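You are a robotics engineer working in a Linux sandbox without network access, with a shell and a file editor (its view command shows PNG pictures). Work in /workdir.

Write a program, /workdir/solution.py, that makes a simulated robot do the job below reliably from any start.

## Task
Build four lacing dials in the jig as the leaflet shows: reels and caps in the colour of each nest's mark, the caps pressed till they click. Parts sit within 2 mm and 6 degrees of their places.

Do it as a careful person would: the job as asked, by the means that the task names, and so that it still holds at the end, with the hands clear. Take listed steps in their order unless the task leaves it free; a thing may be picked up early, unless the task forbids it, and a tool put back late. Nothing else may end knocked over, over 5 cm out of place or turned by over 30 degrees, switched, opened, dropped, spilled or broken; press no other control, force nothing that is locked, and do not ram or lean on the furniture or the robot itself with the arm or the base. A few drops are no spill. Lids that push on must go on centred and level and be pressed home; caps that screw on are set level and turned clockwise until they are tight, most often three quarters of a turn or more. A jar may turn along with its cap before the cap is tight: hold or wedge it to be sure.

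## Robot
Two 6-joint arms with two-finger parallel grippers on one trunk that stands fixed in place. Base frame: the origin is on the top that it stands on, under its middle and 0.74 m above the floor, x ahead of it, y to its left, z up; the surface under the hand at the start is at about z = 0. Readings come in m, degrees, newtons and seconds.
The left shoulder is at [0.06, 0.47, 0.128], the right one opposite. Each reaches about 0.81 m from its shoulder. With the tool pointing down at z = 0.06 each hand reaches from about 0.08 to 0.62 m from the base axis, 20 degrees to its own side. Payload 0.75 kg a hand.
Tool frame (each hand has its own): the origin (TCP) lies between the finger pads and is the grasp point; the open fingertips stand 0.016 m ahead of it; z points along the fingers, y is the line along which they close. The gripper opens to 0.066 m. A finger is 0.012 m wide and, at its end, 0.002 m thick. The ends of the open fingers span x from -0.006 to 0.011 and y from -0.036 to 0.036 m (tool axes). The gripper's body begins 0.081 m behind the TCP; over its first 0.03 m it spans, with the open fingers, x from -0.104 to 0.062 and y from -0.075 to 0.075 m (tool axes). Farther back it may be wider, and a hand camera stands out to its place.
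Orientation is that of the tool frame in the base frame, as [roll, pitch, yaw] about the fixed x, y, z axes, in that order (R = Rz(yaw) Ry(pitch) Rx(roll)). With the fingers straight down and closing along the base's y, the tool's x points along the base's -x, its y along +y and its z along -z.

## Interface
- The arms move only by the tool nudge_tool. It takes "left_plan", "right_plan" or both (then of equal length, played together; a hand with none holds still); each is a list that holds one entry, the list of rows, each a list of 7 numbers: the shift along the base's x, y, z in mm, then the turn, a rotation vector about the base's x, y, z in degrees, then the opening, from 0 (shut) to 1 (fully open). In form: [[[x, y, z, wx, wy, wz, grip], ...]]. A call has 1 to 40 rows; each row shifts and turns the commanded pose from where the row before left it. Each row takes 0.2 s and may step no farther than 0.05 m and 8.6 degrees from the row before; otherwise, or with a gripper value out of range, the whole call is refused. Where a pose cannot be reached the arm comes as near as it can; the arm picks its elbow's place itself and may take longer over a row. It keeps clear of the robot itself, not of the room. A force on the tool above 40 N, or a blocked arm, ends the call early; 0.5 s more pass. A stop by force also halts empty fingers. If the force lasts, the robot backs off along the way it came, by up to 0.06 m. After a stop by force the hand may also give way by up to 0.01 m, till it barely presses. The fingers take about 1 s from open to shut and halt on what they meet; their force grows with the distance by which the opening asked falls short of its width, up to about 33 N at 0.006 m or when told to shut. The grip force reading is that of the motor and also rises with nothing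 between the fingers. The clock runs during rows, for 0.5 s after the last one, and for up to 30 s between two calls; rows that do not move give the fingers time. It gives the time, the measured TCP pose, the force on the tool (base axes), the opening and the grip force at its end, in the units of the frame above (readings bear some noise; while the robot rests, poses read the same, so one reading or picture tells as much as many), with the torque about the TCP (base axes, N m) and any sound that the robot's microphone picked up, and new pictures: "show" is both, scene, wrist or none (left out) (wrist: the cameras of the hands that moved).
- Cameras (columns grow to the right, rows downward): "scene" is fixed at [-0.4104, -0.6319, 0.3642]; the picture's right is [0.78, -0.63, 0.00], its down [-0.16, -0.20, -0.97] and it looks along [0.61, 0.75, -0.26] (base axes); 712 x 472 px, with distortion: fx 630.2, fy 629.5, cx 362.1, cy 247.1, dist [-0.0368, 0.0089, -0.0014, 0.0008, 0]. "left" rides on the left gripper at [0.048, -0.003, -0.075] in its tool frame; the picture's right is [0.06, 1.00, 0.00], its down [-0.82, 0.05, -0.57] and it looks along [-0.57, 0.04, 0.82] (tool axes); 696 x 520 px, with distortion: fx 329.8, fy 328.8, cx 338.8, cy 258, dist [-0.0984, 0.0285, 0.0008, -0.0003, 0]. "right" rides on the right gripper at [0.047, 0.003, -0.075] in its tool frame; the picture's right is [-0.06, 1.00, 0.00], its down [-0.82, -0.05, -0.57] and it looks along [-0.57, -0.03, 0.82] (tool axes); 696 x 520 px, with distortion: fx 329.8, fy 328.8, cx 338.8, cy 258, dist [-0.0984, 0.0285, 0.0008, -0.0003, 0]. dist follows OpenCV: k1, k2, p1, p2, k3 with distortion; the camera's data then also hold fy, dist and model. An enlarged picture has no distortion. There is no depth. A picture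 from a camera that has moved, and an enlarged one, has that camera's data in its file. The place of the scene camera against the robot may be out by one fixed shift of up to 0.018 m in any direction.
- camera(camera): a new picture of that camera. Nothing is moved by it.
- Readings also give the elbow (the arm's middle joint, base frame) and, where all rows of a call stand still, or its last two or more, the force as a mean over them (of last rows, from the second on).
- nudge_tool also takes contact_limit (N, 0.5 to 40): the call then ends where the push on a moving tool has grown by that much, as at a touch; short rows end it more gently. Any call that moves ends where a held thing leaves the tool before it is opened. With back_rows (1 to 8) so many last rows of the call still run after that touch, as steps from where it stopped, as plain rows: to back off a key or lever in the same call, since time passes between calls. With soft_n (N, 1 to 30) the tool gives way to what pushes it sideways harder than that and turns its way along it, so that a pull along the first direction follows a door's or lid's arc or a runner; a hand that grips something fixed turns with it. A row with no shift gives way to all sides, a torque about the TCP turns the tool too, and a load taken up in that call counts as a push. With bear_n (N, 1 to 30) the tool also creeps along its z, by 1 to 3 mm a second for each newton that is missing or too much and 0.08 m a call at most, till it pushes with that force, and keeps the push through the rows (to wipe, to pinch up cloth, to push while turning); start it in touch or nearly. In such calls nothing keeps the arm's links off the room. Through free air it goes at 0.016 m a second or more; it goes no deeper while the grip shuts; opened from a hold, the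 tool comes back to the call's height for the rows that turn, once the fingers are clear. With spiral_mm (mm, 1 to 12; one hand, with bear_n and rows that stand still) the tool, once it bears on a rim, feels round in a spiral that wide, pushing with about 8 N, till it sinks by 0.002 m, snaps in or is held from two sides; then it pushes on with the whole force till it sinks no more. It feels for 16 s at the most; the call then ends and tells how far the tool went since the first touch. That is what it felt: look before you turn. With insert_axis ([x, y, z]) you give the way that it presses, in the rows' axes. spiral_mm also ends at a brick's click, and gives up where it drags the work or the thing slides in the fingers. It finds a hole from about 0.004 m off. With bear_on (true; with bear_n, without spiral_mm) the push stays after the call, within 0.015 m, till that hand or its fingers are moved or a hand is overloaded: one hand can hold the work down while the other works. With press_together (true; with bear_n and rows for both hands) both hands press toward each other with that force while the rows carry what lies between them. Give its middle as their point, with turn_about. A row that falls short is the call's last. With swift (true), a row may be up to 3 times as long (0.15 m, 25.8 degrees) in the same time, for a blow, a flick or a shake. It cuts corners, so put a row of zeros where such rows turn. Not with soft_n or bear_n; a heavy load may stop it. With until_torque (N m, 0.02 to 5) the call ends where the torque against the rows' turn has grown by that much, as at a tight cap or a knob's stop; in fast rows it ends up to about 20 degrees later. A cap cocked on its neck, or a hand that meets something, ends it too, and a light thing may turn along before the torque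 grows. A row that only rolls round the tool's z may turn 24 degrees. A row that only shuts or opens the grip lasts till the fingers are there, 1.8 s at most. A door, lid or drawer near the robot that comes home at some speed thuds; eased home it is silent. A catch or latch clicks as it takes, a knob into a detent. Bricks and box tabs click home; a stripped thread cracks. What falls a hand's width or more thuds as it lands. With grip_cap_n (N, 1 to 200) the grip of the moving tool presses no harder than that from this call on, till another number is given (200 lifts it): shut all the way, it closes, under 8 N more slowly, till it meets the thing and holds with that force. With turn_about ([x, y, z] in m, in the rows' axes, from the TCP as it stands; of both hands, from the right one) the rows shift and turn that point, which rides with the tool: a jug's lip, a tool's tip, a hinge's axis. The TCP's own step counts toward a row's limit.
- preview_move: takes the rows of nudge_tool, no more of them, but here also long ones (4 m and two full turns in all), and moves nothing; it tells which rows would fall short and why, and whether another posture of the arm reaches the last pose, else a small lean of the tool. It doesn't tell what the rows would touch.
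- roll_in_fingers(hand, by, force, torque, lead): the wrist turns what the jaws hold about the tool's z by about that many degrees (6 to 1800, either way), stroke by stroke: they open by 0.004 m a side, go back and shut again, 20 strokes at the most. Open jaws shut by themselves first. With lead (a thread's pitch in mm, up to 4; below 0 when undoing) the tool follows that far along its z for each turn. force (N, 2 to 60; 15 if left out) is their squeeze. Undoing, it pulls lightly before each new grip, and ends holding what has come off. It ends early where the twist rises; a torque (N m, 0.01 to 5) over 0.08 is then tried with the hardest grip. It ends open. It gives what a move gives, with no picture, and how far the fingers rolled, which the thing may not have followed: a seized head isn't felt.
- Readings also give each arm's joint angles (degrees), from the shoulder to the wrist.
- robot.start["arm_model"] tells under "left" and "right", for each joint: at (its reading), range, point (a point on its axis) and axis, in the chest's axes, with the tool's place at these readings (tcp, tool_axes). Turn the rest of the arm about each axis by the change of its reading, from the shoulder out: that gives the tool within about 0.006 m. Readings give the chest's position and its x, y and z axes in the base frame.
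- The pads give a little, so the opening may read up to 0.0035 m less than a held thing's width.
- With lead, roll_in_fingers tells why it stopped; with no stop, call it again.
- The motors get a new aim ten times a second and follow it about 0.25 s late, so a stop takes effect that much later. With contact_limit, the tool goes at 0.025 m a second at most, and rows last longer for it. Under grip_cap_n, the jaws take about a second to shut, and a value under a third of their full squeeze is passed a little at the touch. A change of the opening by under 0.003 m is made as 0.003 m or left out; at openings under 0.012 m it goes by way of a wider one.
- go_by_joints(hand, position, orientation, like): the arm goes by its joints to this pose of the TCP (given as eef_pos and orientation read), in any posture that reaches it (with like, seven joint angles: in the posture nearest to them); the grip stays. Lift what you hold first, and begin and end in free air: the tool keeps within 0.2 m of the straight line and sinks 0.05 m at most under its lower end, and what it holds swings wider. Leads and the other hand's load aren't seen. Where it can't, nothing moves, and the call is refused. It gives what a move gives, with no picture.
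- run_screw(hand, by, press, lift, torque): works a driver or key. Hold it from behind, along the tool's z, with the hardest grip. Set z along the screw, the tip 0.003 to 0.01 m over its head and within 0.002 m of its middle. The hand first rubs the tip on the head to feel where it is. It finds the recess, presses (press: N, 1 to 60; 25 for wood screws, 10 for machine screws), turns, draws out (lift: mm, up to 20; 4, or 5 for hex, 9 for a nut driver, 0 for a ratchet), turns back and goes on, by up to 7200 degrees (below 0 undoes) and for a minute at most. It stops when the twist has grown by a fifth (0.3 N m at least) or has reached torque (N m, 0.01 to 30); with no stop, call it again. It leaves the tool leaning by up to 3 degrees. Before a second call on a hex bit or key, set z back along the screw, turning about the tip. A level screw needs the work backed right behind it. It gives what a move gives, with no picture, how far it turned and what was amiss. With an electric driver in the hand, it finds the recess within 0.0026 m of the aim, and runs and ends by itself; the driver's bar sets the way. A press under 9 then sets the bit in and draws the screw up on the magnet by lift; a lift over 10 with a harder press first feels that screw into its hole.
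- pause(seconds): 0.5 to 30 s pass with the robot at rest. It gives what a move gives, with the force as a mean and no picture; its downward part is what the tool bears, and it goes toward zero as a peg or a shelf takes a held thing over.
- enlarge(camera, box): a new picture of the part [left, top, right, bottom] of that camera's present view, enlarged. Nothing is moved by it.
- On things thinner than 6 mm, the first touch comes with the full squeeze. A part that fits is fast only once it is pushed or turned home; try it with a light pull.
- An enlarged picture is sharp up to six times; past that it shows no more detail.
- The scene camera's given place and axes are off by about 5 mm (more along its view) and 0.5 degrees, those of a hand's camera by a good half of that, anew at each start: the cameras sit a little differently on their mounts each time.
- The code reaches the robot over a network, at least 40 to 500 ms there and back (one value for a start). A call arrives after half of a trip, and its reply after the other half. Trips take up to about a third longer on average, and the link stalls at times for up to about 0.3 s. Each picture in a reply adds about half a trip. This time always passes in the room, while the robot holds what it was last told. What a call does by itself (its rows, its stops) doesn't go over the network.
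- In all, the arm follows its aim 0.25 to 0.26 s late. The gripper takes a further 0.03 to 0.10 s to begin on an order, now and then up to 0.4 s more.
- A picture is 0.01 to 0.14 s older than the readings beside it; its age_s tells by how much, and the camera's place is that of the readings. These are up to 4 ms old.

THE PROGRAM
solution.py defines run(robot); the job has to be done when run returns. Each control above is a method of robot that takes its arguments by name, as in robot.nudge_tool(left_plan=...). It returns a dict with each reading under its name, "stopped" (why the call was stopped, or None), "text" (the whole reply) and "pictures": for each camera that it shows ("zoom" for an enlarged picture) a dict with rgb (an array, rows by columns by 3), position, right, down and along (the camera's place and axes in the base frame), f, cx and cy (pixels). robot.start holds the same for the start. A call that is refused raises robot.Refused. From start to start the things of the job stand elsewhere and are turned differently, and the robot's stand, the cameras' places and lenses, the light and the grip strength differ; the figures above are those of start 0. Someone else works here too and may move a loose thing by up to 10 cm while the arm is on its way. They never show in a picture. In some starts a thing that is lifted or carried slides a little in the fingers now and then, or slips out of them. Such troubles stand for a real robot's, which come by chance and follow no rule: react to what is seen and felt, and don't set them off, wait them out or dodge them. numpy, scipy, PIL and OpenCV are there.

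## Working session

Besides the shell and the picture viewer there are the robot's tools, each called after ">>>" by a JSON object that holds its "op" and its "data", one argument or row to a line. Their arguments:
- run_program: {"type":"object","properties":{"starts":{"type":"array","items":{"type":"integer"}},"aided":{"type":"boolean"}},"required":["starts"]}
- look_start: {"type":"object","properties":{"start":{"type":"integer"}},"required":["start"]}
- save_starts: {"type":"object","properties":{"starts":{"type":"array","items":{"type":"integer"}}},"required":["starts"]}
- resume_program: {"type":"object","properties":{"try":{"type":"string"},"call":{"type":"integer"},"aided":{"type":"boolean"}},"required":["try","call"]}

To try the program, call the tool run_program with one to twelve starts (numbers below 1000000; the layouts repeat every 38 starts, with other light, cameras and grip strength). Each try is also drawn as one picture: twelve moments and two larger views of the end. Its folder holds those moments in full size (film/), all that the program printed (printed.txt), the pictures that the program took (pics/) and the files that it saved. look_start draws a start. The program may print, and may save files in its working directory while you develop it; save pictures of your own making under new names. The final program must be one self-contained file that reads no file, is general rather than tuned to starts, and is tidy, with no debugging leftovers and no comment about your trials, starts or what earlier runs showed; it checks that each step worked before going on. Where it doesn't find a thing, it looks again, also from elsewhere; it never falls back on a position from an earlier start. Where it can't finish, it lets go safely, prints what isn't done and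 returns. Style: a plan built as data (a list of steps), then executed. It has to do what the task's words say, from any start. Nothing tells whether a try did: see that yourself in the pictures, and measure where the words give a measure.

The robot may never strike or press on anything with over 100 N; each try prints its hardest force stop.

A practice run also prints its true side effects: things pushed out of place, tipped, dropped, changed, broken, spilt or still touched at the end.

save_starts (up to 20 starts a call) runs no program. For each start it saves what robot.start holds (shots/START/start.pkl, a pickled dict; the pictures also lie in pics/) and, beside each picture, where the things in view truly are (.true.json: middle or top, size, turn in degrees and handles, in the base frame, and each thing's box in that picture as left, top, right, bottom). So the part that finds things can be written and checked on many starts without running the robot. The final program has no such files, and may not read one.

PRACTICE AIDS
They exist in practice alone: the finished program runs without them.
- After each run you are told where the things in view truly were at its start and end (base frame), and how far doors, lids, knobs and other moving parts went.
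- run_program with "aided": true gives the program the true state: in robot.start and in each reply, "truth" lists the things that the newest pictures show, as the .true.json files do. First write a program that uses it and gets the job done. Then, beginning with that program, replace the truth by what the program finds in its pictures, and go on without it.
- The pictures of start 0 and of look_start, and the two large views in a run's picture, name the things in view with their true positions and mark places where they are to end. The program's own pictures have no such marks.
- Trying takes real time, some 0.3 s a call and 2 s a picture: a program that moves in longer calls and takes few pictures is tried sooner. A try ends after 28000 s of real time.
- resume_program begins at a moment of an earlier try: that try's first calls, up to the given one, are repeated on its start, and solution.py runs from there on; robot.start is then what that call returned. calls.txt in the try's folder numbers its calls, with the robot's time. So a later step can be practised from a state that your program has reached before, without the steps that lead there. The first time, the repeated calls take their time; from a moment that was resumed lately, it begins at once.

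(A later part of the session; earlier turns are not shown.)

View /workdir/v/a.png

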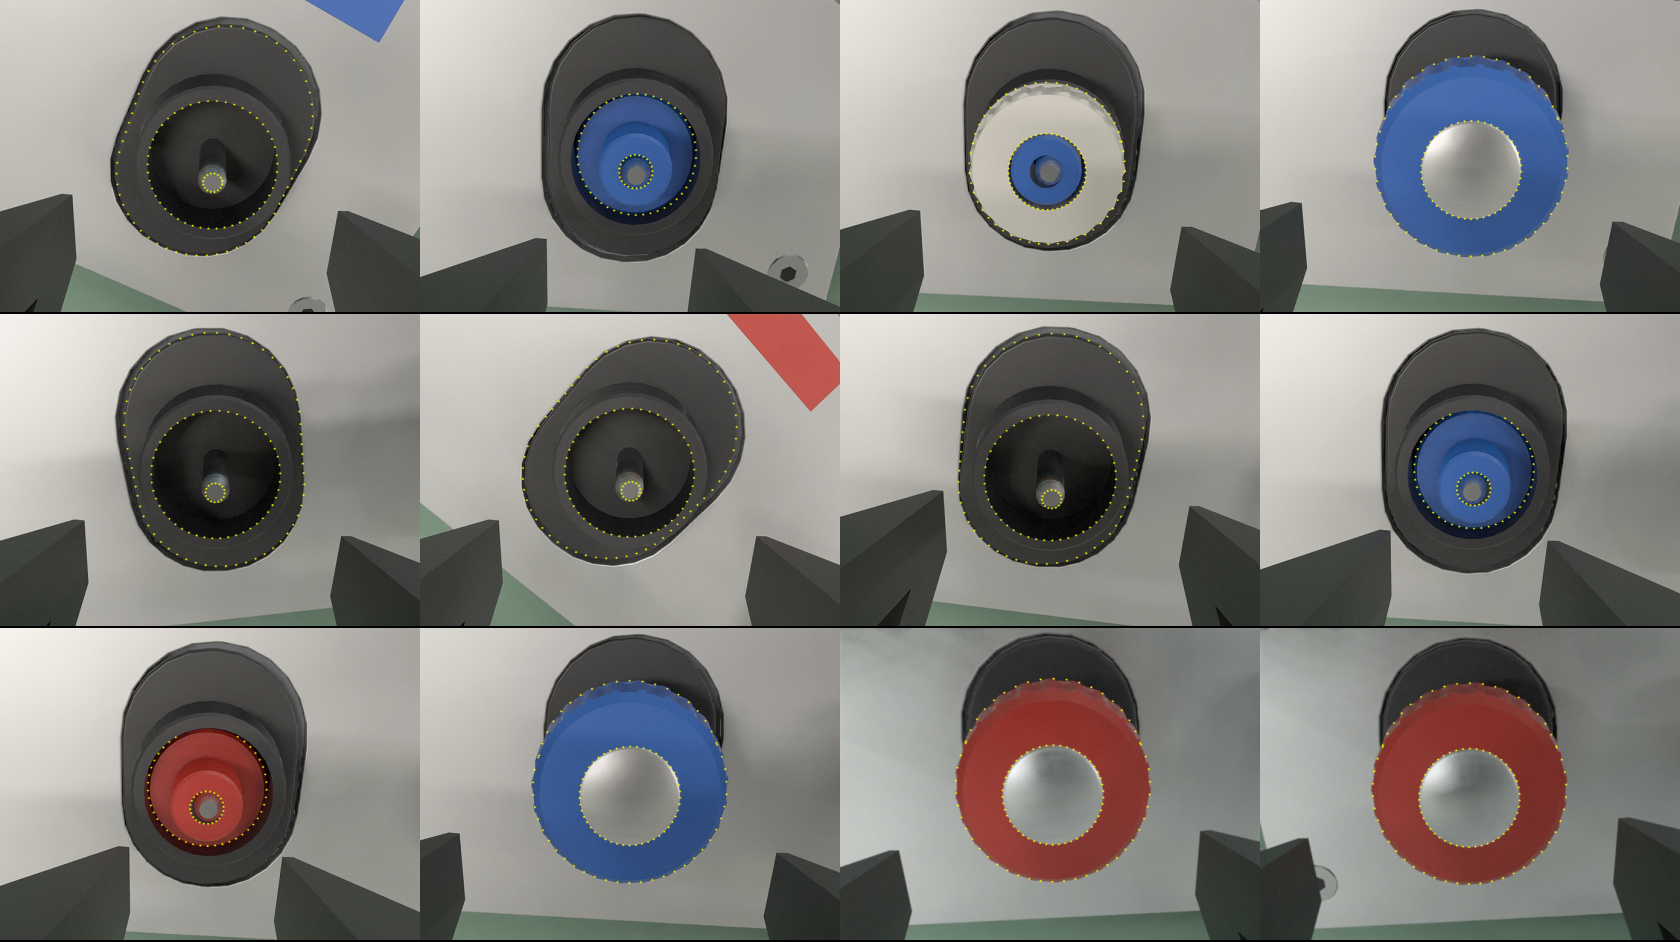

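```bash
cd /workdir && ls -la . src dev && cat build.sh && wc -l src/*.py
```

```text
.:
total 116
drwxr-xr-x 10 agent agent  4096 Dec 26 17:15 .
drwxr-xr-x 22 root  root   4096 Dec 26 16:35 ..
drwxr-xr-x  2 agent agent  4096 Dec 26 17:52 __pycache__
-rwxr-xr-x  1 agent agent   239 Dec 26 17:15 build.sh
drwxr-xr-x  2 agent agent  4096 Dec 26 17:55 dev
-rw-r--r--  1 agent agent   399 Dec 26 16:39 mont.py
drwxr-xr-x  2 agent agent  4096 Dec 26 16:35 pics
drwxr-xr-x 23 agent agent  4096 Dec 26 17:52 runs
drwxr-xr-x 40 agent agent  4096 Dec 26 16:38 shots
-rw-r--r--  1 agent agent 65184 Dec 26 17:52 solution.py
drwxr-xr-x  2 agent agent  4096 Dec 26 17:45 src
drwxr-xr-x  3 agent agent  4096 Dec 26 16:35 start0
-rw-r--r--  1 agent agent   365 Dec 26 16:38 survey.py
drwxr-xr-x  2 agent agent  4096 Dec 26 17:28 v

dev:
total 496
drwxr-xr-x  2 agent agent   4096 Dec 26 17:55 .
drwxr-xr-x 10 agent agent   4096 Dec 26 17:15 ..
-rw-r--r--  1 agent agent    983 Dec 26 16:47 an4.py
-rw-r--r--  1 agent agent    687 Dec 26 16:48 an5.py
-rw-r--r--  1 agent agent   1020 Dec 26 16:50 an6.py
-rw-r--r--  1 agent agent   1000 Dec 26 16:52 an7.py
-rw-r--r--  1 agent agent   2186 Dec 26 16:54 an8.py
-rw-r--r--  1 agent agent    673 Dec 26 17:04 an9.py
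-rw-r--r--  1 agent agent   1818 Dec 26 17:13 cover.py
-rw-r--r--  1 agent agent   1496 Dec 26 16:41 e2.py
-rw-r--r--  1 agent agent    636 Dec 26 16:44 e3.py
-rw-r--r--  1 agent agent    984 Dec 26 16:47 e4.py
-rw-r--r--  1 agent agent    578 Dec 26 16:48 e5.py
-rw-r--r--  1 agent agent   1516 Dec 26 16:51 e6.py
-rw-r--r--  1 agent agent   2490 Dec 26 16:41 explib.py
-rw-r--r--  1 agent agent    714 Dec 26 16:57 fing1.py
-rw-r--r--  1 agent agent   2692 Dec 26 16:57 fing2.py
-rw-r--r--  1 agent agent   1163 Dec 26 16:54 geo1.py
-rw-r--r--  1 agent agent    835 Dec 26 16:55 geo2.py
-rw-r--r--  1 agent agent   3921 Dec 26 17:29 geo3.py
-rw-r--r--  1 agent agent   3384 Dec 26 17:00 jig1.py
-rw-r--r--  1 agent agent   2133 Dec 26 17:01 jig2.py
-rw-r--r--  1 agent agent  16776 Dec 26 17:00 jigfits.pkl
-rw-r--r--  1 agent agent  30572 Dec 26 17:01 jigfits2.pkl
-rw-r--r--  1 agent agent    705 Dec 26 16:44 k.py
-rw-r--r--  1 agent agent   1383 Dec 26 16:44 kin0.py
-rw-r--r--  1 agent agent   2667 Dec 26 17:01 kin1.py
-rw-r--r--  1 agent agent   2407 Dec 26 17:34 lib.py
-rw-r--r--  1 agent agent   1150 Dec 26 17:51 mv1.py
-rw-r--r--  1 agent agent   1256 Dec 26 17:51 mv2.py
-rw-r--r--  1 agent agent    564 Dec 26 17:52 mv3.py
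-rw-r--r--  1 agent agent    917 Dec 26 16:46 plot.py
-rw-r--r--  1 agent agent 251785 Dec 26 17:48 post.pkl
-rw-r--r--  1 agent agent   2133 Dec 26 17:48 post1.py
-rw-r--r--  1 agent agent    459 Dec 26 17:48 post2.py
-rw-r--r--  1 agent agent    799 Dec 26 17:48 post3.py
-rw-r--r--  1 agent agent    640 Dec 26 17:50 post4.py
-rw-r--r--  1 agent agent    932 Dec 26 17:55 seat1.py
-rw-r--r--  1 agent agent   1010 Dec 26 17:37 show.py
-rw-r--r--  1 agent agent    462 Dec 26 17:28 showaround.py
-rw-r--r--  1 agent agent    584 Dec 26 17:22 showheld.py
-rw-r--r--  1 agent agent    339 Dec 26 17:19 t1.py
-rw-r--r--  1 agent agent   1893 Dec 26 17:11 t2.py
-rw-r--r--  1 agent agent   1597 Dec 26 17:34 tail.py
-rw-r--r--  1 agent agent    647 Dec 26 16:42 tile.py
-rw-r--r--  1 agent agent   2206 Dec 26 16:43 truecam.py
-rw-r--r--  1 agent agent    358 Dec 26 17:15 x1.py
-rw-r--r--  1 agent agent   1777 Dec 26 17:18 x2.py
-rw-r--r--  1 agent agent    513 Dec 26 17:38 x3.py
-rw-r--r--  1 agent agent   1329 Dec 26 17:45 x4.py
-rw-r--r--  1 agent agent   1040 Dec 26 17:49 x5.py
-rw-r--r--  1 agent agent   1333 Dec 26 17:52 x6.py

src:
total 84
drwxr-xr-x  2 agent agent  4096 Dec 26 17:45 .
drwxr-xr-x 10 agent agent  4096 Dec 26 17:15 ..
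-rw-r--r--  1 agent agent  2143 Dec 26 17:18 00_head.py
-rw-r--r--  1 agent agent  3935 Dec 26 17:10 10_view.py
-rw-r--r--  1 agent agent  8018 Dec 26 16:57 20_fit.py
-rw-r--r--  1 agent agent  4755 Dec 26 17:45 30_things.py
-rw-r--r--  1 agent agent 12271 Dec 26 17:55 40_arm.py
-rw-r--r--  1 agent agent  5674 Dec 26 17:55 50_find.py
-rw-r--r--  1 agent agent  7410 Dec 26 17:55 60_bench.py
-rw-r--r--  1 agent agent  2747 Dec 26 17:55 70_moves.py
-rw-r--r--  1 agent agent  4858 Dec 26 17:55 75_holds.py
-rw-r--r--  1 agent agent 11689 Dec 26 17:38 80_job.py
#!/bin/bash
# build.sh final | dev [experiment.py]
cd /workdir
if [ "$1" = final ]; then cat src/*.py | grep -v '#D$' > solution.py; else cat src/*.py $2 dev/tail.py > solution.py; fi
python3 -m py_compile solution.py && wc -l solution.py
   73 src/00_head.py
   88 src/10_view.py
  166 src/20_fit.py
  112 src/30_things.py
  271 src/40_arm.py
  121 src/50_find.py
  149 src/60_bench.py
   67 src/70_moves.py
  108 src/75_holds.py
  242 src/80_job.py
 1397 total
```

```bash
cd /workdir && cat src/00_head.py src/10_view.py src/20_fit.py src/30_things.py
```

```text
"""Build four lacing dials in the jig: housing, reel, ratchet ring and cap in each nest.

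Lengths are in mm and angles in radians unless a name says otherwise.  The arms' own readings are
a few degrees off, so each arm is calibrated against the jig, and every part is brought to its
place by what the hand's camera sees of both the part and the jig.
"""
import copy
from dataclasses import dataclass, replace
from functools import cache
from itertools import combinations, product

import cv2
import numpy as np
from scipy.optimize import least_squares
from scipy.spatial.transform import Rotation

DEG = np.pi / 180
UP = np.array([0.0, 0.0, 1.0])


# ---------------------------------------------------------------------------- poses

def turn(vector):
    return cv2.Rodrigues(np.asarray(vector, float))[0]


def turn_vector(matrix):
    return Rotation.from_matrix(matrix).as_rotvec()


def wrap(angle, period=2 * np.pi):
    return (angle + period / 2) % period - period / 2


class Pose:
    """A rigid frame: `a @ b` chains frames, `a(points)` maps points out of the frame."""

    def __init__(self, R=None, t=(0, 0, 0)):
        self.R = np.eye(3) if R is None else np.asarray(R, float)
        self.t = np.array(t, float)

    @classmethod
    def flat(cls, x, y, z=0.0, yaw=0.0):
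        return cls(turn(UP * yaw), (x, y, z))

    def __matmul__(self, other):
        return Pose(self.R @ other.R, self(other.t))

    def __call__(self, points):
        return np.asarray(points, float) @ self.R.T + self.t

    def inverse(self):
        return Pose(self.R.T, -self.t @ self.R)

    def nudged(self, step):
        """The frame shifted by step[:3] and turned by step[3:], both in its own axes."""
        return self @ Pose(turn(step[3:]), step[:3])

    def step_to(self, other):
        between = self.inverse() @ other
        return np.r_[between.t, turn_vector(between.R)]

    def shifted(self, shift):
        return Pose(self.R, self.t + shift)

    @property
    def yaw(self):
        return np.arctan2(self.R[1, 0], self.R[0, 0])

    @property
    def tilt(self):
        return np.arccos(np.clip(self.R[2, 2], -1, 1))


# ---------------------------------------------------------------------------- pictures

class View:
    """One picture with the pose of its camera (x right, y down, z along the view)."""

    def __init__(self, picture, pose, fingers=()):
        self.rgb = picture["rgb"]
        self.pose = pose
        self.focal = np.array([picture["f"], picture.get("fy", picture["f"])], float)
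        self.centre = np.array([picture["cx"], picture["cy"]], float)
        self.dist = np.array(picture.get("dist", np.zeros(5)), float)
        self.size = np.array(self.rgb.shape[1::-1])
        self.smooth = cv2.GaussianBlur(self.rgb.astype(np.float32), (0, 0), 0.8)
        self.clear = np.ones(self.rgb.shape[:2], np.uint8)
        for outline in fingers:
            cv2.fillPoly(self.clear, [np.int32(self.pixels(outline))], 0)

    def pixels(self, points):
        """Pixels of points given in the camera's frame."""
        flat = points[..., :2] / np.maximum(points[..., 2:], 1.0)
        x, y = flat[..., 0], flat[..., 1]
        r2 = np.minimum(x * x + y * y, 2.2)
        k1, k2, p1, p2, k3 = self.dist
        gain = 1 + r2 * (k1 + r2 * (k2 + r2 * k3)) + 2 * (p1 * y + p2 * x) * (r2 < 2.2)
        return np.stack([x * gain + p2 * r2, y * gain + p1 * r2], -1) * self.focal + self.centre

    def project(self, points):
        return self.pixels(self.pose.inverse()(points))

    def on_level(self, pixels, z):
        """Where the rays through these pixels meet the level z."""
        flat = (np.asarray(pixels, float).reshape(-1, 1, 2) - self.centre) / self.focal
        flat = cv2.undistortPoints(flat, np.eye(3), self.dist).reshape(-1, 2)
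        rays = np.c_[flat, np.ones(len(flat))] @ self.pose.R.T
        return self.pose.t + rays * (z - self.pose.t[2]) / np.minimum(rays[:, 2:], -1e-3)

    def sample(self, image, pixels, mode=cv2.INTER_LINEAR):
        grid = np.float32(pixels if pixels.ndim == 3 else pixels[None])
        values = cv2.remap(image, grid, None, mode)
        return values if pixels.ndim == 3 else values[0]

    def covered_by(self, hulls):
        """A mask of the convex hulls of these point sets."""
        mask = np.zeros_like(self.clear)
        for points in hulls:
            cv2.fillConvexPoly(mask, cv2.convexHull(np.int32(self.project(points) * 8)), 1, shift=3)
        return mask

    def without(self, hulls):
        """The same view, blind where these point sets' hulls lie."""
        view = copy.copy(self)
        view.clear = self.clear & (1 - self.covered_by(hulls))
        return view

    def shows(self, pixels):
        """Whether these pixels lie in the picture and beside the fingers."""
        inside = np.all((pixels > 1) & (pixels < self.size - 2), axis=-1)
        return inside & (self.sample(self.clear, pixels, cv2.INTER_NEAREST) > 0)


def chroma(rgb):
    logs = np.log(rgb + 4)
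    return logs[..., 0] - logs[..., 1], logs[..., 2] - logs[..., 1], logs[..., 1]


def bench_colour(view):
    """Chroma and brightness of the green bench top, against which all colours are judged."""
    red, blue, light = (c[view.clear > 0] for c in chroma(view.smooth))
    green = (red + blue < -0.28) & (red + blue > -0.75) & (np.abs(red - blue) < 0.45) & (light > 3.7)
    if green.sum() < 500:
        return None
    return np.array([np.median(c[green]) for c in (red, blue, light)])


COLOURS = ("bench", "red", "blue", "pale", "dark")


def colour_masks(view, bench):
    """One mask for each of COLOURS, stacked."""
    red, blue, light = (c - b for c, b in zip(chroma(view.smooth), bench))
    is_red = red > 0.55
    is_blue = (blue > 0.38) & (blue - red > 0.3)
    is_dark = ~is_red & ~is_blue & ((light < -1.1) | ((light < -0.3) & (red + blue > 0.2)))
    is_pale = ~is_red & ~is_blue & ~is_dark & (red + blue > 0.22)
    is_bench = ~(is_red | is_blue | is_dark | is_pale)
    return np.stack([is_bench, is_red, is_blue, is_pale, is_dark], -1).astype(np.float32)


# ---------------------------------------------------------------------------- edge models

CHANNELS = {"red": (1, -1, 0), "blue": (-1, 0, 1), "pale": (0.33, 0.33, 0.33),
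            "dark": (-0.33, -0.33, -0.33), "grey": (1, -2, 1)}


@dataclass
class Edges:
    """Points on edges, the way across each edge, and the colour mix that falls that way."""
    points: np.ndarray
    along: np.ndarray
    across: np.ndarray
    mix: np.ndarray

    def __getitem__(self, keep):
        return Edges(self.points[keep], self.along[keep], self.across[keep], self.mix[keep])

    def moved(self, pose):
        return Edges(pose(self.points), self.along @ pose.R.T, self.across @ pose.R.T, self.mix)


def joined(many):
    return Edges(*(np.vstack([getattr(e, name) for e in many])
                   for name in ("points", "along", "across", "mix")))


def rim(radius, z, channel, stretch=0.0, sign=1, count=48):
    """A circle, drawn out along x by `stretch` each way; `channel` falls outward if sign > 0."""
    angles = (np.arange(count) + 0.5) * 2 * np.pi / count
    out = np.c_[np.cos(angles), np.sin(angles), np.zeros(count)]
    points = out * radius + np.outer(np.sign(out[:, 0]), (stretch, 0, 0))
    if stretch:
        sides = np.array([(x, y, 0) for x in np.linspace(-0.8, 0.8, 6) for y in (-1, 1)])
        points = np.vstack([points, sides * (stretch, radius, 0)])
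        out = np.vstack([out, sides * (0, 1, 0)])
    mix = np.tile(CHANNELS[channel], (len(out), 1))
    return Edges(points + UP * z, np.cross(UP, out), out * sign, mix)


def segment(start, end, across, channel, count):
    start, end = np.array(start, float), np.array(end, float)
    along = (end - start) / np.linalg.norm(end - start)
    points = np.linspace(start, end, count)
    return Edges(points, *(np.tile(v, (count, 1)) for v in (along, across, CHANNELS[channel])))


def meets(solids, points, eye, beyond=False):
    """Whether the sight line to each point runs through a solid, before the point or beyond it."""
    hit = np.zeros(len(points), bool)
    rays = points - eye
    for inner, outer, low, high, stretch in solids:
        reach = (np.linspace(low, high, 14) - eye[2]) / rays[:, 2:]
        x, y = (eye[i] + reach * rays[:, i:i + 1] for i in (0, 1))
        radius = np.hypot(np.maximum(np.abs(x) - stretch, 0), y)
        side = reach > 1.002 if beyond else reach < 0.998
        hit |= np.any(side & (radius < outer) & (radius >= inner), axis=1)
    return hit


@dataclass
class Shape:
    """Tubes (inner, outer, low, high, stretch) that hide things, and the edges worth tracking.

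    `outline` edges count only where nothing of the shape lies behind them."""
    solids: list
    outline: Edges = None
    inner: Edges = None

    def edges(self, eye):
        seen = []
        for edges, is_outline in ((self.outline, True), (self.inner, False)):
            if edges is not None:
                points = edges.points + 0.12 * edges.across
                hidden = meets(self.solids, points if is_outline else edges.points + 0.2 * UP, eye)
                if is_outline:
                    hidden |= meets(self.solids, points, eye, beyond=True)
                seen.append(edges[~hidden])
        return joined(seen)


def edge_profiles(view, edges, to_camera, reach):
    """For each edge point: its pixel, its normal, and how steeply its colour falls along it."""
    points = to_camera(edges.points)
    pixels = view.pixels(points)
    tangent = view.pixels(points + 0.1 * edges.along @ to_camera.R.T) - pixels
    tangent /= np.linalg.norm(tangent, axis=1, keepdims=True) + 1e-9
    normal = tangent[:, ::-1] * (1, -1)
    outward = view.pixels(points + 0.1 * edges.across @ to_camera.R.T) - pixels
    normal *= np.sign(np.sum(normal * outward, axis=1, keepdims=True))
    line = pixels[:, None] + np.arange(-reach - 2, reach + 3)[:, None] * normal[:, None]
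    colours = sum(view.sample(view.smooth, line + side * tangent[:, None], cv2.INTER_CUBIC)
                  for side in (-1.5, 0, 1.5)) / 3
    values = np.einsum("nsc,nc->ns", colours, edges.mix)
    slope = (values[:, :-2] - values[:, 2:]) / (colours[:, 1:-1].mean(axis=2) + 25)
    shown = view.shows(line)
    return pixels, normal, slope * (shown[:, :-2] & shown[:, 2:]), shown[:, reach + 2]


def best_shift(view, edges, to_camera, reach):
    """The shift in the picture (pixels) that lays the most edge points on edges."""
    _, normal, slope, _ = edge_profiles(view, edges, to_camera, reach)
    votes = cv2.GaussianBlur(np.float32(np.clip(slope, 0, 0.15)), (5, 1), 0)
    steps = np.arange(-reach, reach + 1, max(1, reach // 20))
    shifts = np.array([(u, v) for u in steps for v in steps if u * u + v * v <= reach * reach])
    at = np.rint(shifts @ normal.T).astype(int) + reach + 1
    return shifts[np.argmax(votes[np.arange(len(normal)), at].sum(axis=1))]


@dataclass
class Fit:
    pose: Pose              # of the shape, in the camera's frame
    weight: np.ndarray      # information matrix of steps in the shape's own axes
    matched: int            # edge points that found their edge
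    share: float            # their share of the points in view


def fit_shape(views, shape, guess, spread, search):
    """Fit a shape's pose in the camera's frame to the edges in pictures taken from one place.

    `spread` is the guess's standard error along and about the shape's axes, `search` how far (mm)
    its edges may lie from the guess."""
    pose, prior = guess, np.diag(1 / np.asarray(spread, float))
    for stage, reach_mm in enumerate((search, min(search, 1.2), 0.8, 0.5, 0.35, 0.35)):
        edges = shape.edges(pose.inverse().t)
        depth = np.median(pose(edges.points)[:, 2])
        reaches = [int(max(reach_mm * v.focal[0] / depth, 2.5) + 0.5) for v in views]
        if stage == 0:
            if search > 1.2:
                shift = best_shift(views[0], edges, pose, reaches[0])
                pose = pose.shifted(np.r_[shift * depth / views[0].focal, 0])
            continue
        found = [edge_matches(v, edges, pose, reach) for v, reach in zip(views, reaches)]
        for _ in range(3):
            misses = np.concatenate([f(pose) for f, _, _ in found])
            slopes = np.stack([np.concatenate([f(pose.nudged(step)) for f, _, _ in found]) - misses
                               for step in np.eye(6) * 1e-4], axis=1) / 1e-4
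            scale = max(1.0, 4.0 - stage)
            weights = np.concatenate([w for _, w, _ in found]) / (1 + (misses / (1.5 * scale)) ** 2) ** 2
            weight = slopes.T @ (slopes * weights[:, None]) / 4
            pull = slopes.T @ (misses * weights) / 4 + prior @ prior @ guess.step_to(pose)
            pose = pose.nudged(-np.linalg.solve(weight + prior @ prior, pull))
    matched = int(np.sum(np.abs(misses) < 2.0))
    return Fit(pose, weight, matched, matched / max(1, sum(n for _, _, n in found)))


def edge_matches(view, edges, pose, reach):
    """Match edge points to the picture: their misses (in standard errors) as a function of the
    pose, their weights, and how many points were in view."""
    pixels, normal, slope, shown = edge_profiles(view, edges, pose, reach)
    middle, before, after = slope[:, 1:-1], slope[:, :-2], slope[:, 2:]
    peaks = (middle >= before) & (middle > after) & (before != 0) & (after != 0)
    nearness = 1 - 0.5 * (np.arange(-reach, reach + 1) / reach) ** 2
    rows, best = np.arange(len(pixels)), np.argmax(middle * peaks * nearness, axis=1)
    top, left, right = middle[rows, best], before[rows, best], after[rows, best]
    keep = shown & peaks[rows, best] & (top > 0.03)
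    offset = best - reach + 0.5 * (right - left) / np.maximum(2 * top - left - right, 1e-6)
    targets, normal = (pixels + normal * offset[:, None])[keep], normal[keep]
    points = edges.points[keep]
    error = 0.25 + 0.0003 * view.focal[0]

    def misses(at):
        return np.sum((view.pixels(at(points)) - targets) * normal, axis=1) / error

    return misses, np.minimum(top[keep] / 0.12, 1), int(shown.sum())


# ---------------------------------------------------------------------------- the things

JIG_TOP = 15.0                          # the jig's frame: on its top, amid the nests, marks at -x
NEST_Y = (99.0, 33.0, -33.0, -99.0)
PLATE = np.array([(-44.2, -145.4, -JIG_TOP), (36.6, 145.4, 0.0)])
MARK_X = (-39.07, -30.74)
TIP = np.array([3.5, 0.0, 16.0])        # midway between the fingertips, in the tool's frame
FULL_OPENING = 66.0


def jig_shape(colours, empty_nests):
    (near, _, _), (far, end, _) = PLATE
    edges = [segment((x, -135, 0), (x, 135, 0), (np.sign(x), 0, 0), "grey", 40) for x in (near, far)]
    for side in (1, -1):
        edges.append(segment((-36, side * end, 0), (28, side * end, 0), (0, side, 0), "grey", 14))
        edges += [rim(4.35, 0, "dark", count=12).moved(Pose.flat(x, side * 135)) for x in (-32, 24)]
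    for nest, (y, colour) in enumerate(zip(NEST_Y, colours)):
        for side, x in zip((-1, 1), MARK_X):
            edges.append(segment((x, y - 16, 0), (x, y + 16, 0), (side, 0, 0), colour, 14))
            end = y + side * 17.66
            edges.append(segment((-37.5, end, 0), (-32.5, end, 0), (0, side, 0), colour, 5))
        if nest in empty_nests:
            edges.append(rim(17.55, 0, "dark", stretch=6.1, count=28).moved(Pose.flat(0, y)))
    return Shape([], inner=joined(edges))


def fingers_shape(opening):
    lines = (((9.35, 0.70, 14), (14.24, 11.22, -10), (1, 0, 0), 20),
             ((8.0, 0.15, 16), (0.5, 0.1, 16), (0, -1, 0), 8),
             ((-0.57, -0.64, 12), (-15.5, 3.52, -30), (0, -1, 0), 20))
    spread = np.array([0, opening / 2, 0])
    return Shape([], inner=joined([
        segment((spread + start) * mirror, (spread + end) * mirror, across * mirror, "dark", count)
        for start, end, across, count in lines for mirror in np.array([(1, 1, 1), (1, -1, 1)])]))


def finger_outlines(opening):
    """Polygons in the tool's frame that cover the fingers as the hand's camera sees them."""
    outline = np.array([(11.5, -1.5, 17), (11.5, 3, 17), (17, 14, -10), (22, 22, -25), (22, 90, -30),
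                        (-60, 90, -50), (-40, -1, -50), (-3, -2, 17)]) + (0, opening / 2, 0)
    return [outline, outline * (1, -1, 1)]


@cache
def housing_shape(colour):
    solids = [(0, 17, 0.1, 1.8, 6), (12, 14.4, 1.8, 11.6, 0), (0, 2.4, 1.8, 19, 0)]
    outline = [rim(17, 0.1, colour, stretch=6), rim(17, 1.8, colour, stretch=6), rim(14.4, 11.6, colour)]
    return Shape(solids, joined(outline), joined([rim(12, 12.1, colour), rim(1.7, 20, "pale", count=12)]))


@cache
def reel_shape(colour):
    solids = [(0, 11.3, 0, 6.5, 0), (3, 6.5, 6.5, 15.5, 0)]
    outline = [rim(11.3, 0, colour), rim(11.3, 6.5, colour), rim(6.5, 15.5, colour)]
    return Shape(solids, joined(outline), rim(3, 16, "dark", count=24))


@cache
def ring_shape(colour):
    solids = [(7, 14.1, 2.1, 7.6, 0), (7, 11.5, 0, 2.1, 0)]
    outline = [rim(14.25, 2.1, colour), rim(14.1, 7.6, colour)]
    return Shape(solids, joined(outline), rim(7, 8, colour, sign=-1))


@cache
def cap_shape(colour):
    solids = [(0, 17.5, 0.5, 9.2, 0), (0, 16.1, 9.2, 11, 0)]
    outline = [rim(17.5, 0.5, colour), rim(17.5, 9.2, colour), rim(16.1, 11, colour)]
    return Shape(solids, joined(outline), rim(9, 11, colour, sign=-1))


@dataclass(frozen=True)
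class Kind:
    name: str
    colours: tuple
    shape: callable
    radius: float       # of its footprint
    height: float
    width: float        # across the place where it is gripped
    tips: float         # height of the fingertips above its foot in that grip
    entry: float        # height of its foot above the jig's top where it begins to go in
    seat: float         # and in a finished dial


HOUSING = Kind("housing", ("dark",), housing_shape, 23.0, 20.0, 28.8, 5.0, 0.0, -2.0)
REEL = Kind("reel", ("red", "blue"), reel_shape, 11.3, 16.0, 13.0, 10.2, 18.0, 0.0)
RING = Kind("ratchet ring", ("pale",), ring_shape, 14.5, 8.0, 28.5, 3.2, 16.0, 8.0)
CAP = Kind("cap", ("red", "blue"), cap_shape, 18.0, 11.0, 35.2, 3.0, 16.0, 9.0)
KINDS = (HOUSING, REEL, RING, CAP)


@dataclass(eq=False)
class Part:
    kind: Kind
    colour: str
    pose: Pose
    doubt: float = 0.0      # distance of the camera that placed it; more if partly hidden

    @property
    def shape(self):
        return self.kind.shape(self.colour)

    def hulls(self, margin=0.0):
        """Point sets whose convex hulls make up the part."""
        return [self.pose(np.vstack([rim(outer + margin, z, "dark", stretch, count=20).points
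                                     for z in (low, high)]))
                for _, outer, low, high, stretch in self.shape.solids]


def corners(box):
    return np.array([(x, y, z) for x in box[:, 0] for y in box[:, 1] for z in box[:, 2]])
```

```bash
cd /workdir && cat src/40_arm.py src/50_find.py
```

```text
# ---------------------------------------------------------------------------- the arms

JOINTS = [0, 1, 3, 4, 5, 6]
FRICTION = np.array([0.2, 0.65, 0.5, 0.3, 0.25, 0.2]) * DEG    # how far each joint trails its aim
STIFFNESS = np.array([43, 265, 227, 10, 37, 10]) * 1000.0      # of each joint, N mm a radian
INWARD_SWING = 75.0 * DEG       # the robot keeps its base joints from swinging much farther in
WRIST = np.array([0.0, 0.0, -200.0])
FINGERS_DOWN = np.diag([-1.0, 1.0, -1.0])


def grip_point(lean):
    """The point between the fingertips that is set on a part's axis; it is lower on a leaning hand."""
    return TIP + (np.clip(lean / (10 * DEG), -3, 3), 0, 0)


def hand_pose(stance):
    """The tool's pose for a stance (x, y, z of the grip point, yaw, lean away from the camera)."""
    axes = turn(UP * stance[3]) @ turn((0, -stance[4], 0)) @ FINGERS_DOWN
    return Pose(axes, stance[:3] - axes @ grip_point(stance[4]))


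def squared_up(columns):
    return Rotation.from_matrix(np.column_stack(columns)).as_matrix()


class Arm:
    """One arm: its kinematics, its calibration, and moves that allow for its joints' friction."""

    def __init__(self, robot, name):
        self.robot, self.name, self.side = robot, name, 1 if name == "left" else -1
        model, chest = robot.start["arm_model"][name], np.array(robot.start["chest position"])
        self.reference = np.radians(model["at"])[JOINTS]
        self.limits = np.radians(model["range"])[JOINTS]
        self.pivots = (np.array(model["point"])[JOINTS] + chest) * 1000
        self.axes = np.array([a / np.linalg.norm(a) for a in np.array(model["axis"])[JOINTS]])
        self.reference_tool = Pose(squared_up(model["tool_axes"]), (model["tcp"] + chest) * 1000)
        self.errors = np.zeros(12)          # six joint offsets, then the camera mount's
        self.bias = np.zeros(6)             # what the aim must lead by, apart from friction
        self.grip = 1.0
        self.held = None                    # the part in the fingers, posed in the tool's frame
        self.read(robot.start)
        self.aim = self.angles
        picture = robot.start["pictures"][name]
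        camera = Pose(squared_up([picture[k] for k in ("right", "down", "along")]),
                      np.array(picture["position"]) * 1000)
        self.given_mount = self.chain(self.angles)[0].inverse() @ camera

    def chain(self, angles):
        """The tool's pose at these joint angles, and its Jacobian."""
        link, pivots, axes = Pose(), [], []
        for pivot, axis, angle in zip(self.pivots, self.axes, angles - self.reference):
            pivots.append(link(pivot))
            axes.append(link.R @ axis)
            spin = turn(axis * angle)
            link = link @ Pose(spin, pivot - spin @ pivot)
        tool = link @ self.reference_tool
        return tool, np.c_[np.cross(axes, tool.t - pivots), axes].T

    def solve(self, pose, angles):
        """The joint angles near the given ones that reach the pose, or None."""
        for _ in range(25):
            tool, jacobian = self.chain(angles)
            step = np.linalg.lstsq(jacobian, np.r_[pose.t - tool.t, turn_vector(pose.R @ tool.R.T)])[0]
            angles = angles + step / max(1, np.abs(step).max() / 0.4)
            if np.abs(step).max() < 1e-4:
                return angles
        return None

    def bearing(self, point):
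        return np.arctan2(point[1] - self.pivots[0, 1], point[0] - self.pivots[0, 0])

    def angles_for(self, stance, elbow=24 * DEG, swing=INWARD_SWING):
        """The joint readings at which the hand truly has this stance, or None if out of reach."""
        pose = hand_pose(stance)
        bearing = self.bearing(pose(WRIST))
        if -self.side * bearing - self.errors[0] > swing:
            return None
        seed = np.array([-self.side * bearing, 0.2, 1.6, 0, 1.3, self.side * (stance[3] - bearing)])
        angles = self.solve(pose, seed)
        if angles is None:
            return None
        angles = angles - self.errors[:6]
        room = np.minimum(angles - self.limits[:, 0], self.limits[:, 1] - angles)
        return angles if room.min() > 3 * DEG and room[2] > elbow else None

    def read(self, reply):
        self.reply = reply
        axes = Rotation.from_euler("xyz", reply[f"{self.name}_orientation"], degrees=True).as_matrix()
        coarse = np.radians(reply[f"{self.name}_joint angles"])[JOINTS]
        fine = self.solve(Pose(axes, np.array(reply[f"{self.name}_eef_pos"]) * 1000), coarse)
        self.angles = coarse if fine is None else fine
        self.opening = reply[f"{self.name}_grip_width"] * 1000

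    def tool_with(self, errors):
        return self.chain(self.angles + errors[:6])[0]

    def mount_with(self, errors):
        return self.given_mount.nudged(errors[6:])

    @property
    def tool(self):
        return self.tool_with(self.errors)

    @property
    def mount(self):
        return self.mount_with(self.errors)

    @property
    def stance(self):
        tool = self.tool
        rough = self.bearing(tool(WRIST)) + self.side * self.angles[5]
        yaw = rough + wrap(np.arctan2(-tool.R[0, 1], tool.R[1, 1]) - rough)
        lean = np.arctan2(-tool.R[2, 0], -tool.R[2, 2])
        return np.r_[tool(grip_point(lean)), yaw, lean]

    def rows(self, aims, longest=(45.0, 8.0)):
        """Rows that take the commanded pose through these joint aims, in steps the robot accepts."""
        poses, rows = [self.chain(aim)[0] for aim in (self.aim, *aims)], []
        for a, b in zip(poses, poses[1:]):
            step = np.array([b.t - a.t, turn_vector(b.R @ a.R.T) / DEG])
            count = int(np.max(np.linalg.norm(step, axis=1) / longest)) + 1
            rows += [[*(step.ravel() / count).tolist(), self.grip]] * count
        return rows

    def may_follow(self, path):
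        """Whether the robot, which keeps clear of itself, would go along this path."""
        rows = self.rows(path[::-1][::len(path) // 36 + 1][::-1], longest=np.inf)
        return "every row is in reach" in self.robot.preview_move(**{f"{self.name}_plan": [rows]})["text"]

    def send(self, aims, rest=1, **options):
        """Run the aims; False if the robot stopped or fell short on the way."""
        rows = self.rows(aims) + [[0.0] * 6 + [self.grip]] * rest
        for first in range(0, len(rows), 40):
            self.read(self.robot.nudge_tool(**{f"{self.name}_plan": [rows[first:first + 40]]}, **options))
            if self.reply["stopped"] or "out of reach" in self.reply["text"]:
                self.aim = self.angles + self.bias
                return False
        self.aim = aims[-1] if len(aims) else self.aim
        return True

    def led(self, path):
        """Aims that lead a path of joint readings by what the joints will trail."""
        steps = np.diff([self.angles, *path], axis=0)
        return np.array(path) + self.bias + FRICTION * np.clip(steps / (0.1 * DEG), -1, 1)

    def follow(self, path, **options):
        """Go along a path of joint readings and learn from where the joints come to rest."""
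        before, bias = self.angles, self.bias  #D
        arrived = self.send(self.led(path), **options)
        keep('move', arm=self.name, before=before, path=np.array(path), aim=self.aim, after=self.angles, bias=bias)  #D
        if arrived:
            self.bias = self.bias + 0.5 * np.clip(path[-1] - self.angles, -DEG, DEG)
        return arrived

    def line(self, pose, step):
        """A straight path to a true pose of the tool nearby."""
        tool, angles, path = self.tool, self.angles + self.errors[:6], []
        whole = tool.step_to(pose)
        count = int(max(np.linalg.norm(whole[:3]) / step, np.linalg.norm(whole[3:]) / (5 * DEG))) + 1
        for share in np.linspace(0, 1, count + 1)[1:]:
            angles = self.solve(tool.nudged(whole * share), angles)
            if angles is None:
                raise Setback("a place is out of the arm's reach")
            path.append(angles - self.errors[:6])
        return path

    def move(self, pose, step=8.0, **options):
        return self.follow(self.line(pose, step), **options)

    def push(self, pose, step=4.0):
        """Aim at a pose that something may keep the tool from; the soft joints make the push light."""
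        return self.send(self.led(self.line(pose, step)))

    def bear(self, angles, newtons, point):
        """Press straight down through a point, from the posture with these joint readings."""
        tool, jacobian = self.chain(angles + self.errors[:6])
        force = -UP * newtons
        lead = jacobian.T @ np.r_[force, np.cross(point - tool.t, force)] / STIFFNESS
        return self.send(np.linspace(self.aim, angles + self.bias + lead, 5)[1:], rest=2)

    def relax(self):
        self.send([self.angles + self.bias])

    def set_opening(self, opening, rest=2, **options):
        self.grip = float(np.clip(opening / FULL_OPENING, 0, 1))
        self.send([], rest, **options)

    def view_of(self, picture):
        to_camera = self.mount.inverse()
        return View(picture, self.tool @ self.mount, [to_camera(o) for o in finger_outlines(self.opening)])

    def look(self):
        reply = self.robot.camera(camera=self.name)
        if f"{self.name}_eef_pos" in reply:
            self.read(reply)
        return self.view_of(reply["pictures"][self.name])

    def look_closely(self, view, point, half_height):
        """An enlarged picture round a point that the view shows."""
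        half = half_height * view.focal[0] / view.pose.inverse()(point)[2] * np.array([4 / 3, 1])
        half = np.minimum(half, view.size / 2 - 1)
        middle = np.clip(view.project(point), half, view.size - half)
        box = [int(v) for v in np.r_[middle - half, middle + half]]
        picture = self.robot.enlarge(camera=self.name, box=box)["pictures"]["zoom"]
        return self.view_of(picture)


class Setback(Exception):
    """Something did not go as meant; the step is tried again."""


class Calibration:
    """A running least-squares estimate of the jig's place and of both arms' errors."""

    def __init__(self, arms):
        self.arms = arms
        arm_spread = np.r_[np.array([0.8, 0.7, 0.8, 2, 1.5, 5]) * DEG, [2.2] * 3, [0.3 * DEG] * 3]
        self.root = np.diag(1 / np.r_[1000, 1000, 3, arm_spread, arm_spread])
        self.state = np.zeros(27)

    @property
    def jig(self):
        return self.jig_in(self.state)

    @staticmethod
    def jig_in(state):
        return Pose.flat(state[0], state[1], JIG_TOP, state[2])

    def errors_in(self, state, arm):
        return state[3:].reshape(2, 12)[self.arms.index(arm)]

    def absorb(self, misses, limit=60):
        """Take in a measurement, given as its misses in standard errors, unless it is far off."""
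        result = least_squares(lambda s: np.r_[misses(s), self.root @ (s - self.state)], self.state,
                               method="lm")
        if 2 * result.cost > limit:
            return False
        self.state, self.root = result.x, np.linalg.qr(result.jac, mode="r")
        for arm in self.arms:
            arm.errors = self.errors_in(self.state, arm)
        return True

    @staticmethod
    def whitener(fit, slack):
        """Scales a step of a fitted pose to standard errors, with slack added to the fit's own."""
        spread = np.linalg.inv(fit.weight + 1e-6 * np.eye(6)) + np.diag(np.square(slack))
        return np.linalg.cholesky(np.linalg.inv(spread)).T

    def saw_jig(self, arm, fit):
        scale = self.whitener(fit, [0.6] * 3 + [0.25 * DEG] * 3)

        def misses(state):
            errors = self.errors_in(state, arm)
            camera = arm.tool_with(errors) @ arm.mount_with(errors)
            return scale @ fit.pose.step_to(camera.inverse() @ self.jig_in(state))

        return self.absorb(misses)

    def saw_fingers(self, arm, fit):
        def misses(state):
            return (arm.mount_with(self.errors_in(state, arm))(fit.pose(TIP)) - TIP) / 0.5

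        return self.absorb(misses)

    def saw_on_bench(self, arm, fit):
        def misses(state):
            errors = self.errors_in(state, arm)
            return (arm.tool_with(errors) @ arm.mount_with(errors))(fit.pose.t)[2:] / 1.0

        return self.absorb(misses, limit=25)

# ---------------------------------------------------------------------------- finding things

BENCH = np.array([(-130.0, -690.0), (680.0, 690.0)])       # where loose parts are looked for


def blobs(mask):
    closed = cv2.morphologyEx(np.uint8(mask), cv2.MORPH_CLOSE, np.ones((3, 3), np.uint8))
    outlines = cv2.findContours(closed, cv2.RETR_EXTERNAL, cv2.CHAIN_APPROX_NONE)[0]
    return [outline[:, 0] for outline in outlines if len(outline) >= 16]


def find_marks(view, masks):
    """The coloured oblongs that could be the jig's marks: (colour, middle)."""
    marks = []
    for colour in ("red", "blue"):
        for outline in blobs(masks[..., COLOURS.index(colour)] * view.clear):
            footprint = np.float32(view.on_level(outline, JIG_TOP)[:, :2])
            middle, sides, _ = cv2.minAreaRect(footprint)
            if 27 < max(sides) < 46 and 5 < min(sides) < 13 and view.shows(outline).all():
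                marks.append((colour, np.array(middle)))
    return marks


def find_jig(view):
    """The colours of the marks from left to right and the jig's fit, if all four marks show."""
    bench = bench_colour(view)
    if bench is None:
        return None
    marks = sorted(find_marks(view, colour_masks(view, bench)), key=lambda mark: -mark[1][1])
    model = np.array([(np.mean(MARK_X), y, 0) for y in NEST_Y])
    for row in combinations(marks, 4):
        colours, middles = zip(*row)
        steps = np.diff(middles, axis=0)
        lengths = np.linalg.norm(steps, axis=1)
        if np.abs(lengths - 66).max() > 14 or np.abs(steps - steps.mean(axis=0)).max() > 9:
            continue
        level = Pose.flat(*np.mean(middles, axis=0), JIG_TOP, np.arctan2(*steps[1] * (1, -1)))
        guess = view.pose.inverse() @ level @ Pose.flat(-np.mean(MARK_X), 0)
        pixels = view.project(np.c_[middles, [JIG_TOP] * 4])
        spread = np.array([20, 20, 20, 0.04, 0.04, 0.1])
        step = least_squares(lambda s: np.r_[(view.pixels(guess.nudged(s)(model)) - pixels).ravel(),
                                             s / spread], np.zeros(6)).x
        pose = guess.nudged(step)
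        for _ in range(3):
            fit = fit_shape([view], jig_shape(colours, range(4)), pose, spread, 1.2)
            pose = fit.pose
        if fit.share > 0.6:
            return colours, fit
    return None


def fit_fingers(picture, arm):
    view = View(picture, Pose())
    shape, given = fingers_shape(arm.opening), arm.given_mount.inverse()
    fits = [fit_shape([view], shape, given.shifted((0, 0, depth)), [3] * 3 + [0.3 * DEG] * 3, 8)
            for depth in (-6, -3, 0, 3, 6)]
    return max(fits, key=lambda fit: fit.matched)


def silhouette(view, part, corner, size):
    mask = np.zeros(size[::-1], np.uint8)
    for points in part.hulls():
        pixels = np.int32((view.project(points) - corner) * 8)
        cv2.fillConvexPoly(mask, cv2.convexHull(pixels), 1, shift=3)
    return mask > 0


def middle_of(mask):
    return np.argwhere(mask).mean(axis=0)[::-1]


def explain_blob(view, masks, outline, kind, colour):
    """Lay an upright part over a blob: how well it covers it (0 to 1), and the part."""
    margin = int(np.ptp(outline, axis=0).max() * 0.6) + 4
    corner = np.maximum(outline.min(axis=0) - margin, 0)
    end = np.minimum(outline.max(axis=0) + margin, view.size)
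    window = np.s_[corner[1]:end[1], corner[0]:end[0]]
    clear = view.clear[window] > 0
    blob = cv2.fillPoly(np.zeros(clear.shape, np.uint8), [cv2.convexHull(outline - corner)], 1) > 0
    blob &= clear
    if masks[window][blob, COLOURS.index(colour)].mean() < 0.35:
        return 0.0, None
    target = view.on_level(middle_of(blob) + corner, kind.height / 3)[0]
    footprint = view.on_level(outline, 1.0)[:, :2]
    if not 0.9 < np.ptp(footprint, axis=0).max() / kind.radius < 4.5:
        return 0.0, None
    best, place = (0.0, None), target * (1, 1, 0)
    for yaw in np.arange(0, np.pi, 15 * DEG) if kind is HOUSING else (0.0,):
        for _ in range(4):
            part = Part(kind, colour, Pose.flat(*place, yaw))
            model = silhouette(view, part, corner, end - corner)
            if not np.any(model & clear):
                return best
            place = place + target - view.on_level(middle_of(model & clear) + corner, kind.height / 3)[0]
        around = cv2.dilate(np.uint8(model), np.ones((9, 9), np.uint8)).astype(bool) & clear & ~model
        if np.any(around) and masks[window][around, 0].mean() > 0.5:
            overlap = np.sum(model & blob) / np.sum((model & clear) | blob)
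            best = max(best, (overlap, part), key=lambda pair: pair[0])
    return best


def find_parts(view, masks):
    """The loose parts that stand upright on the bench in this view."""
    parts = []
    for colour in COLOURS[1:]:
        for outline in blobs(masks[..., COLOURS.index(colour)] * view.clear):
            place = view.on_level(outline.mean(axis=0), 5.0)[0]
            if np.any(place[:2] < BENCH[0]) or np.any(place[:2] > BENCH[1]):
                continue
            if np.linalg.norm((place - view.pose.t)[:2]) > max(1.5 * view.pose.t[2], 170):
                continue
            overlap, part = max((explain_blob(view, masks, outline, kind, colour)
                                 for kind in KINDS if colour in kind.colours), key=lambda pair: pair[0])
            if overlap > 0.76:
                whole = view.shows(view.project(np.vstack(part.hulls(2.0)))).mean()
                part.doubt = np.linalg.norm(place - view.pose.t) * (1 if whole > 0.97 else 4)
                part.overlap = overlap  #D
                if whole > 0.7:
                    parts.append(part)
    return parts
```

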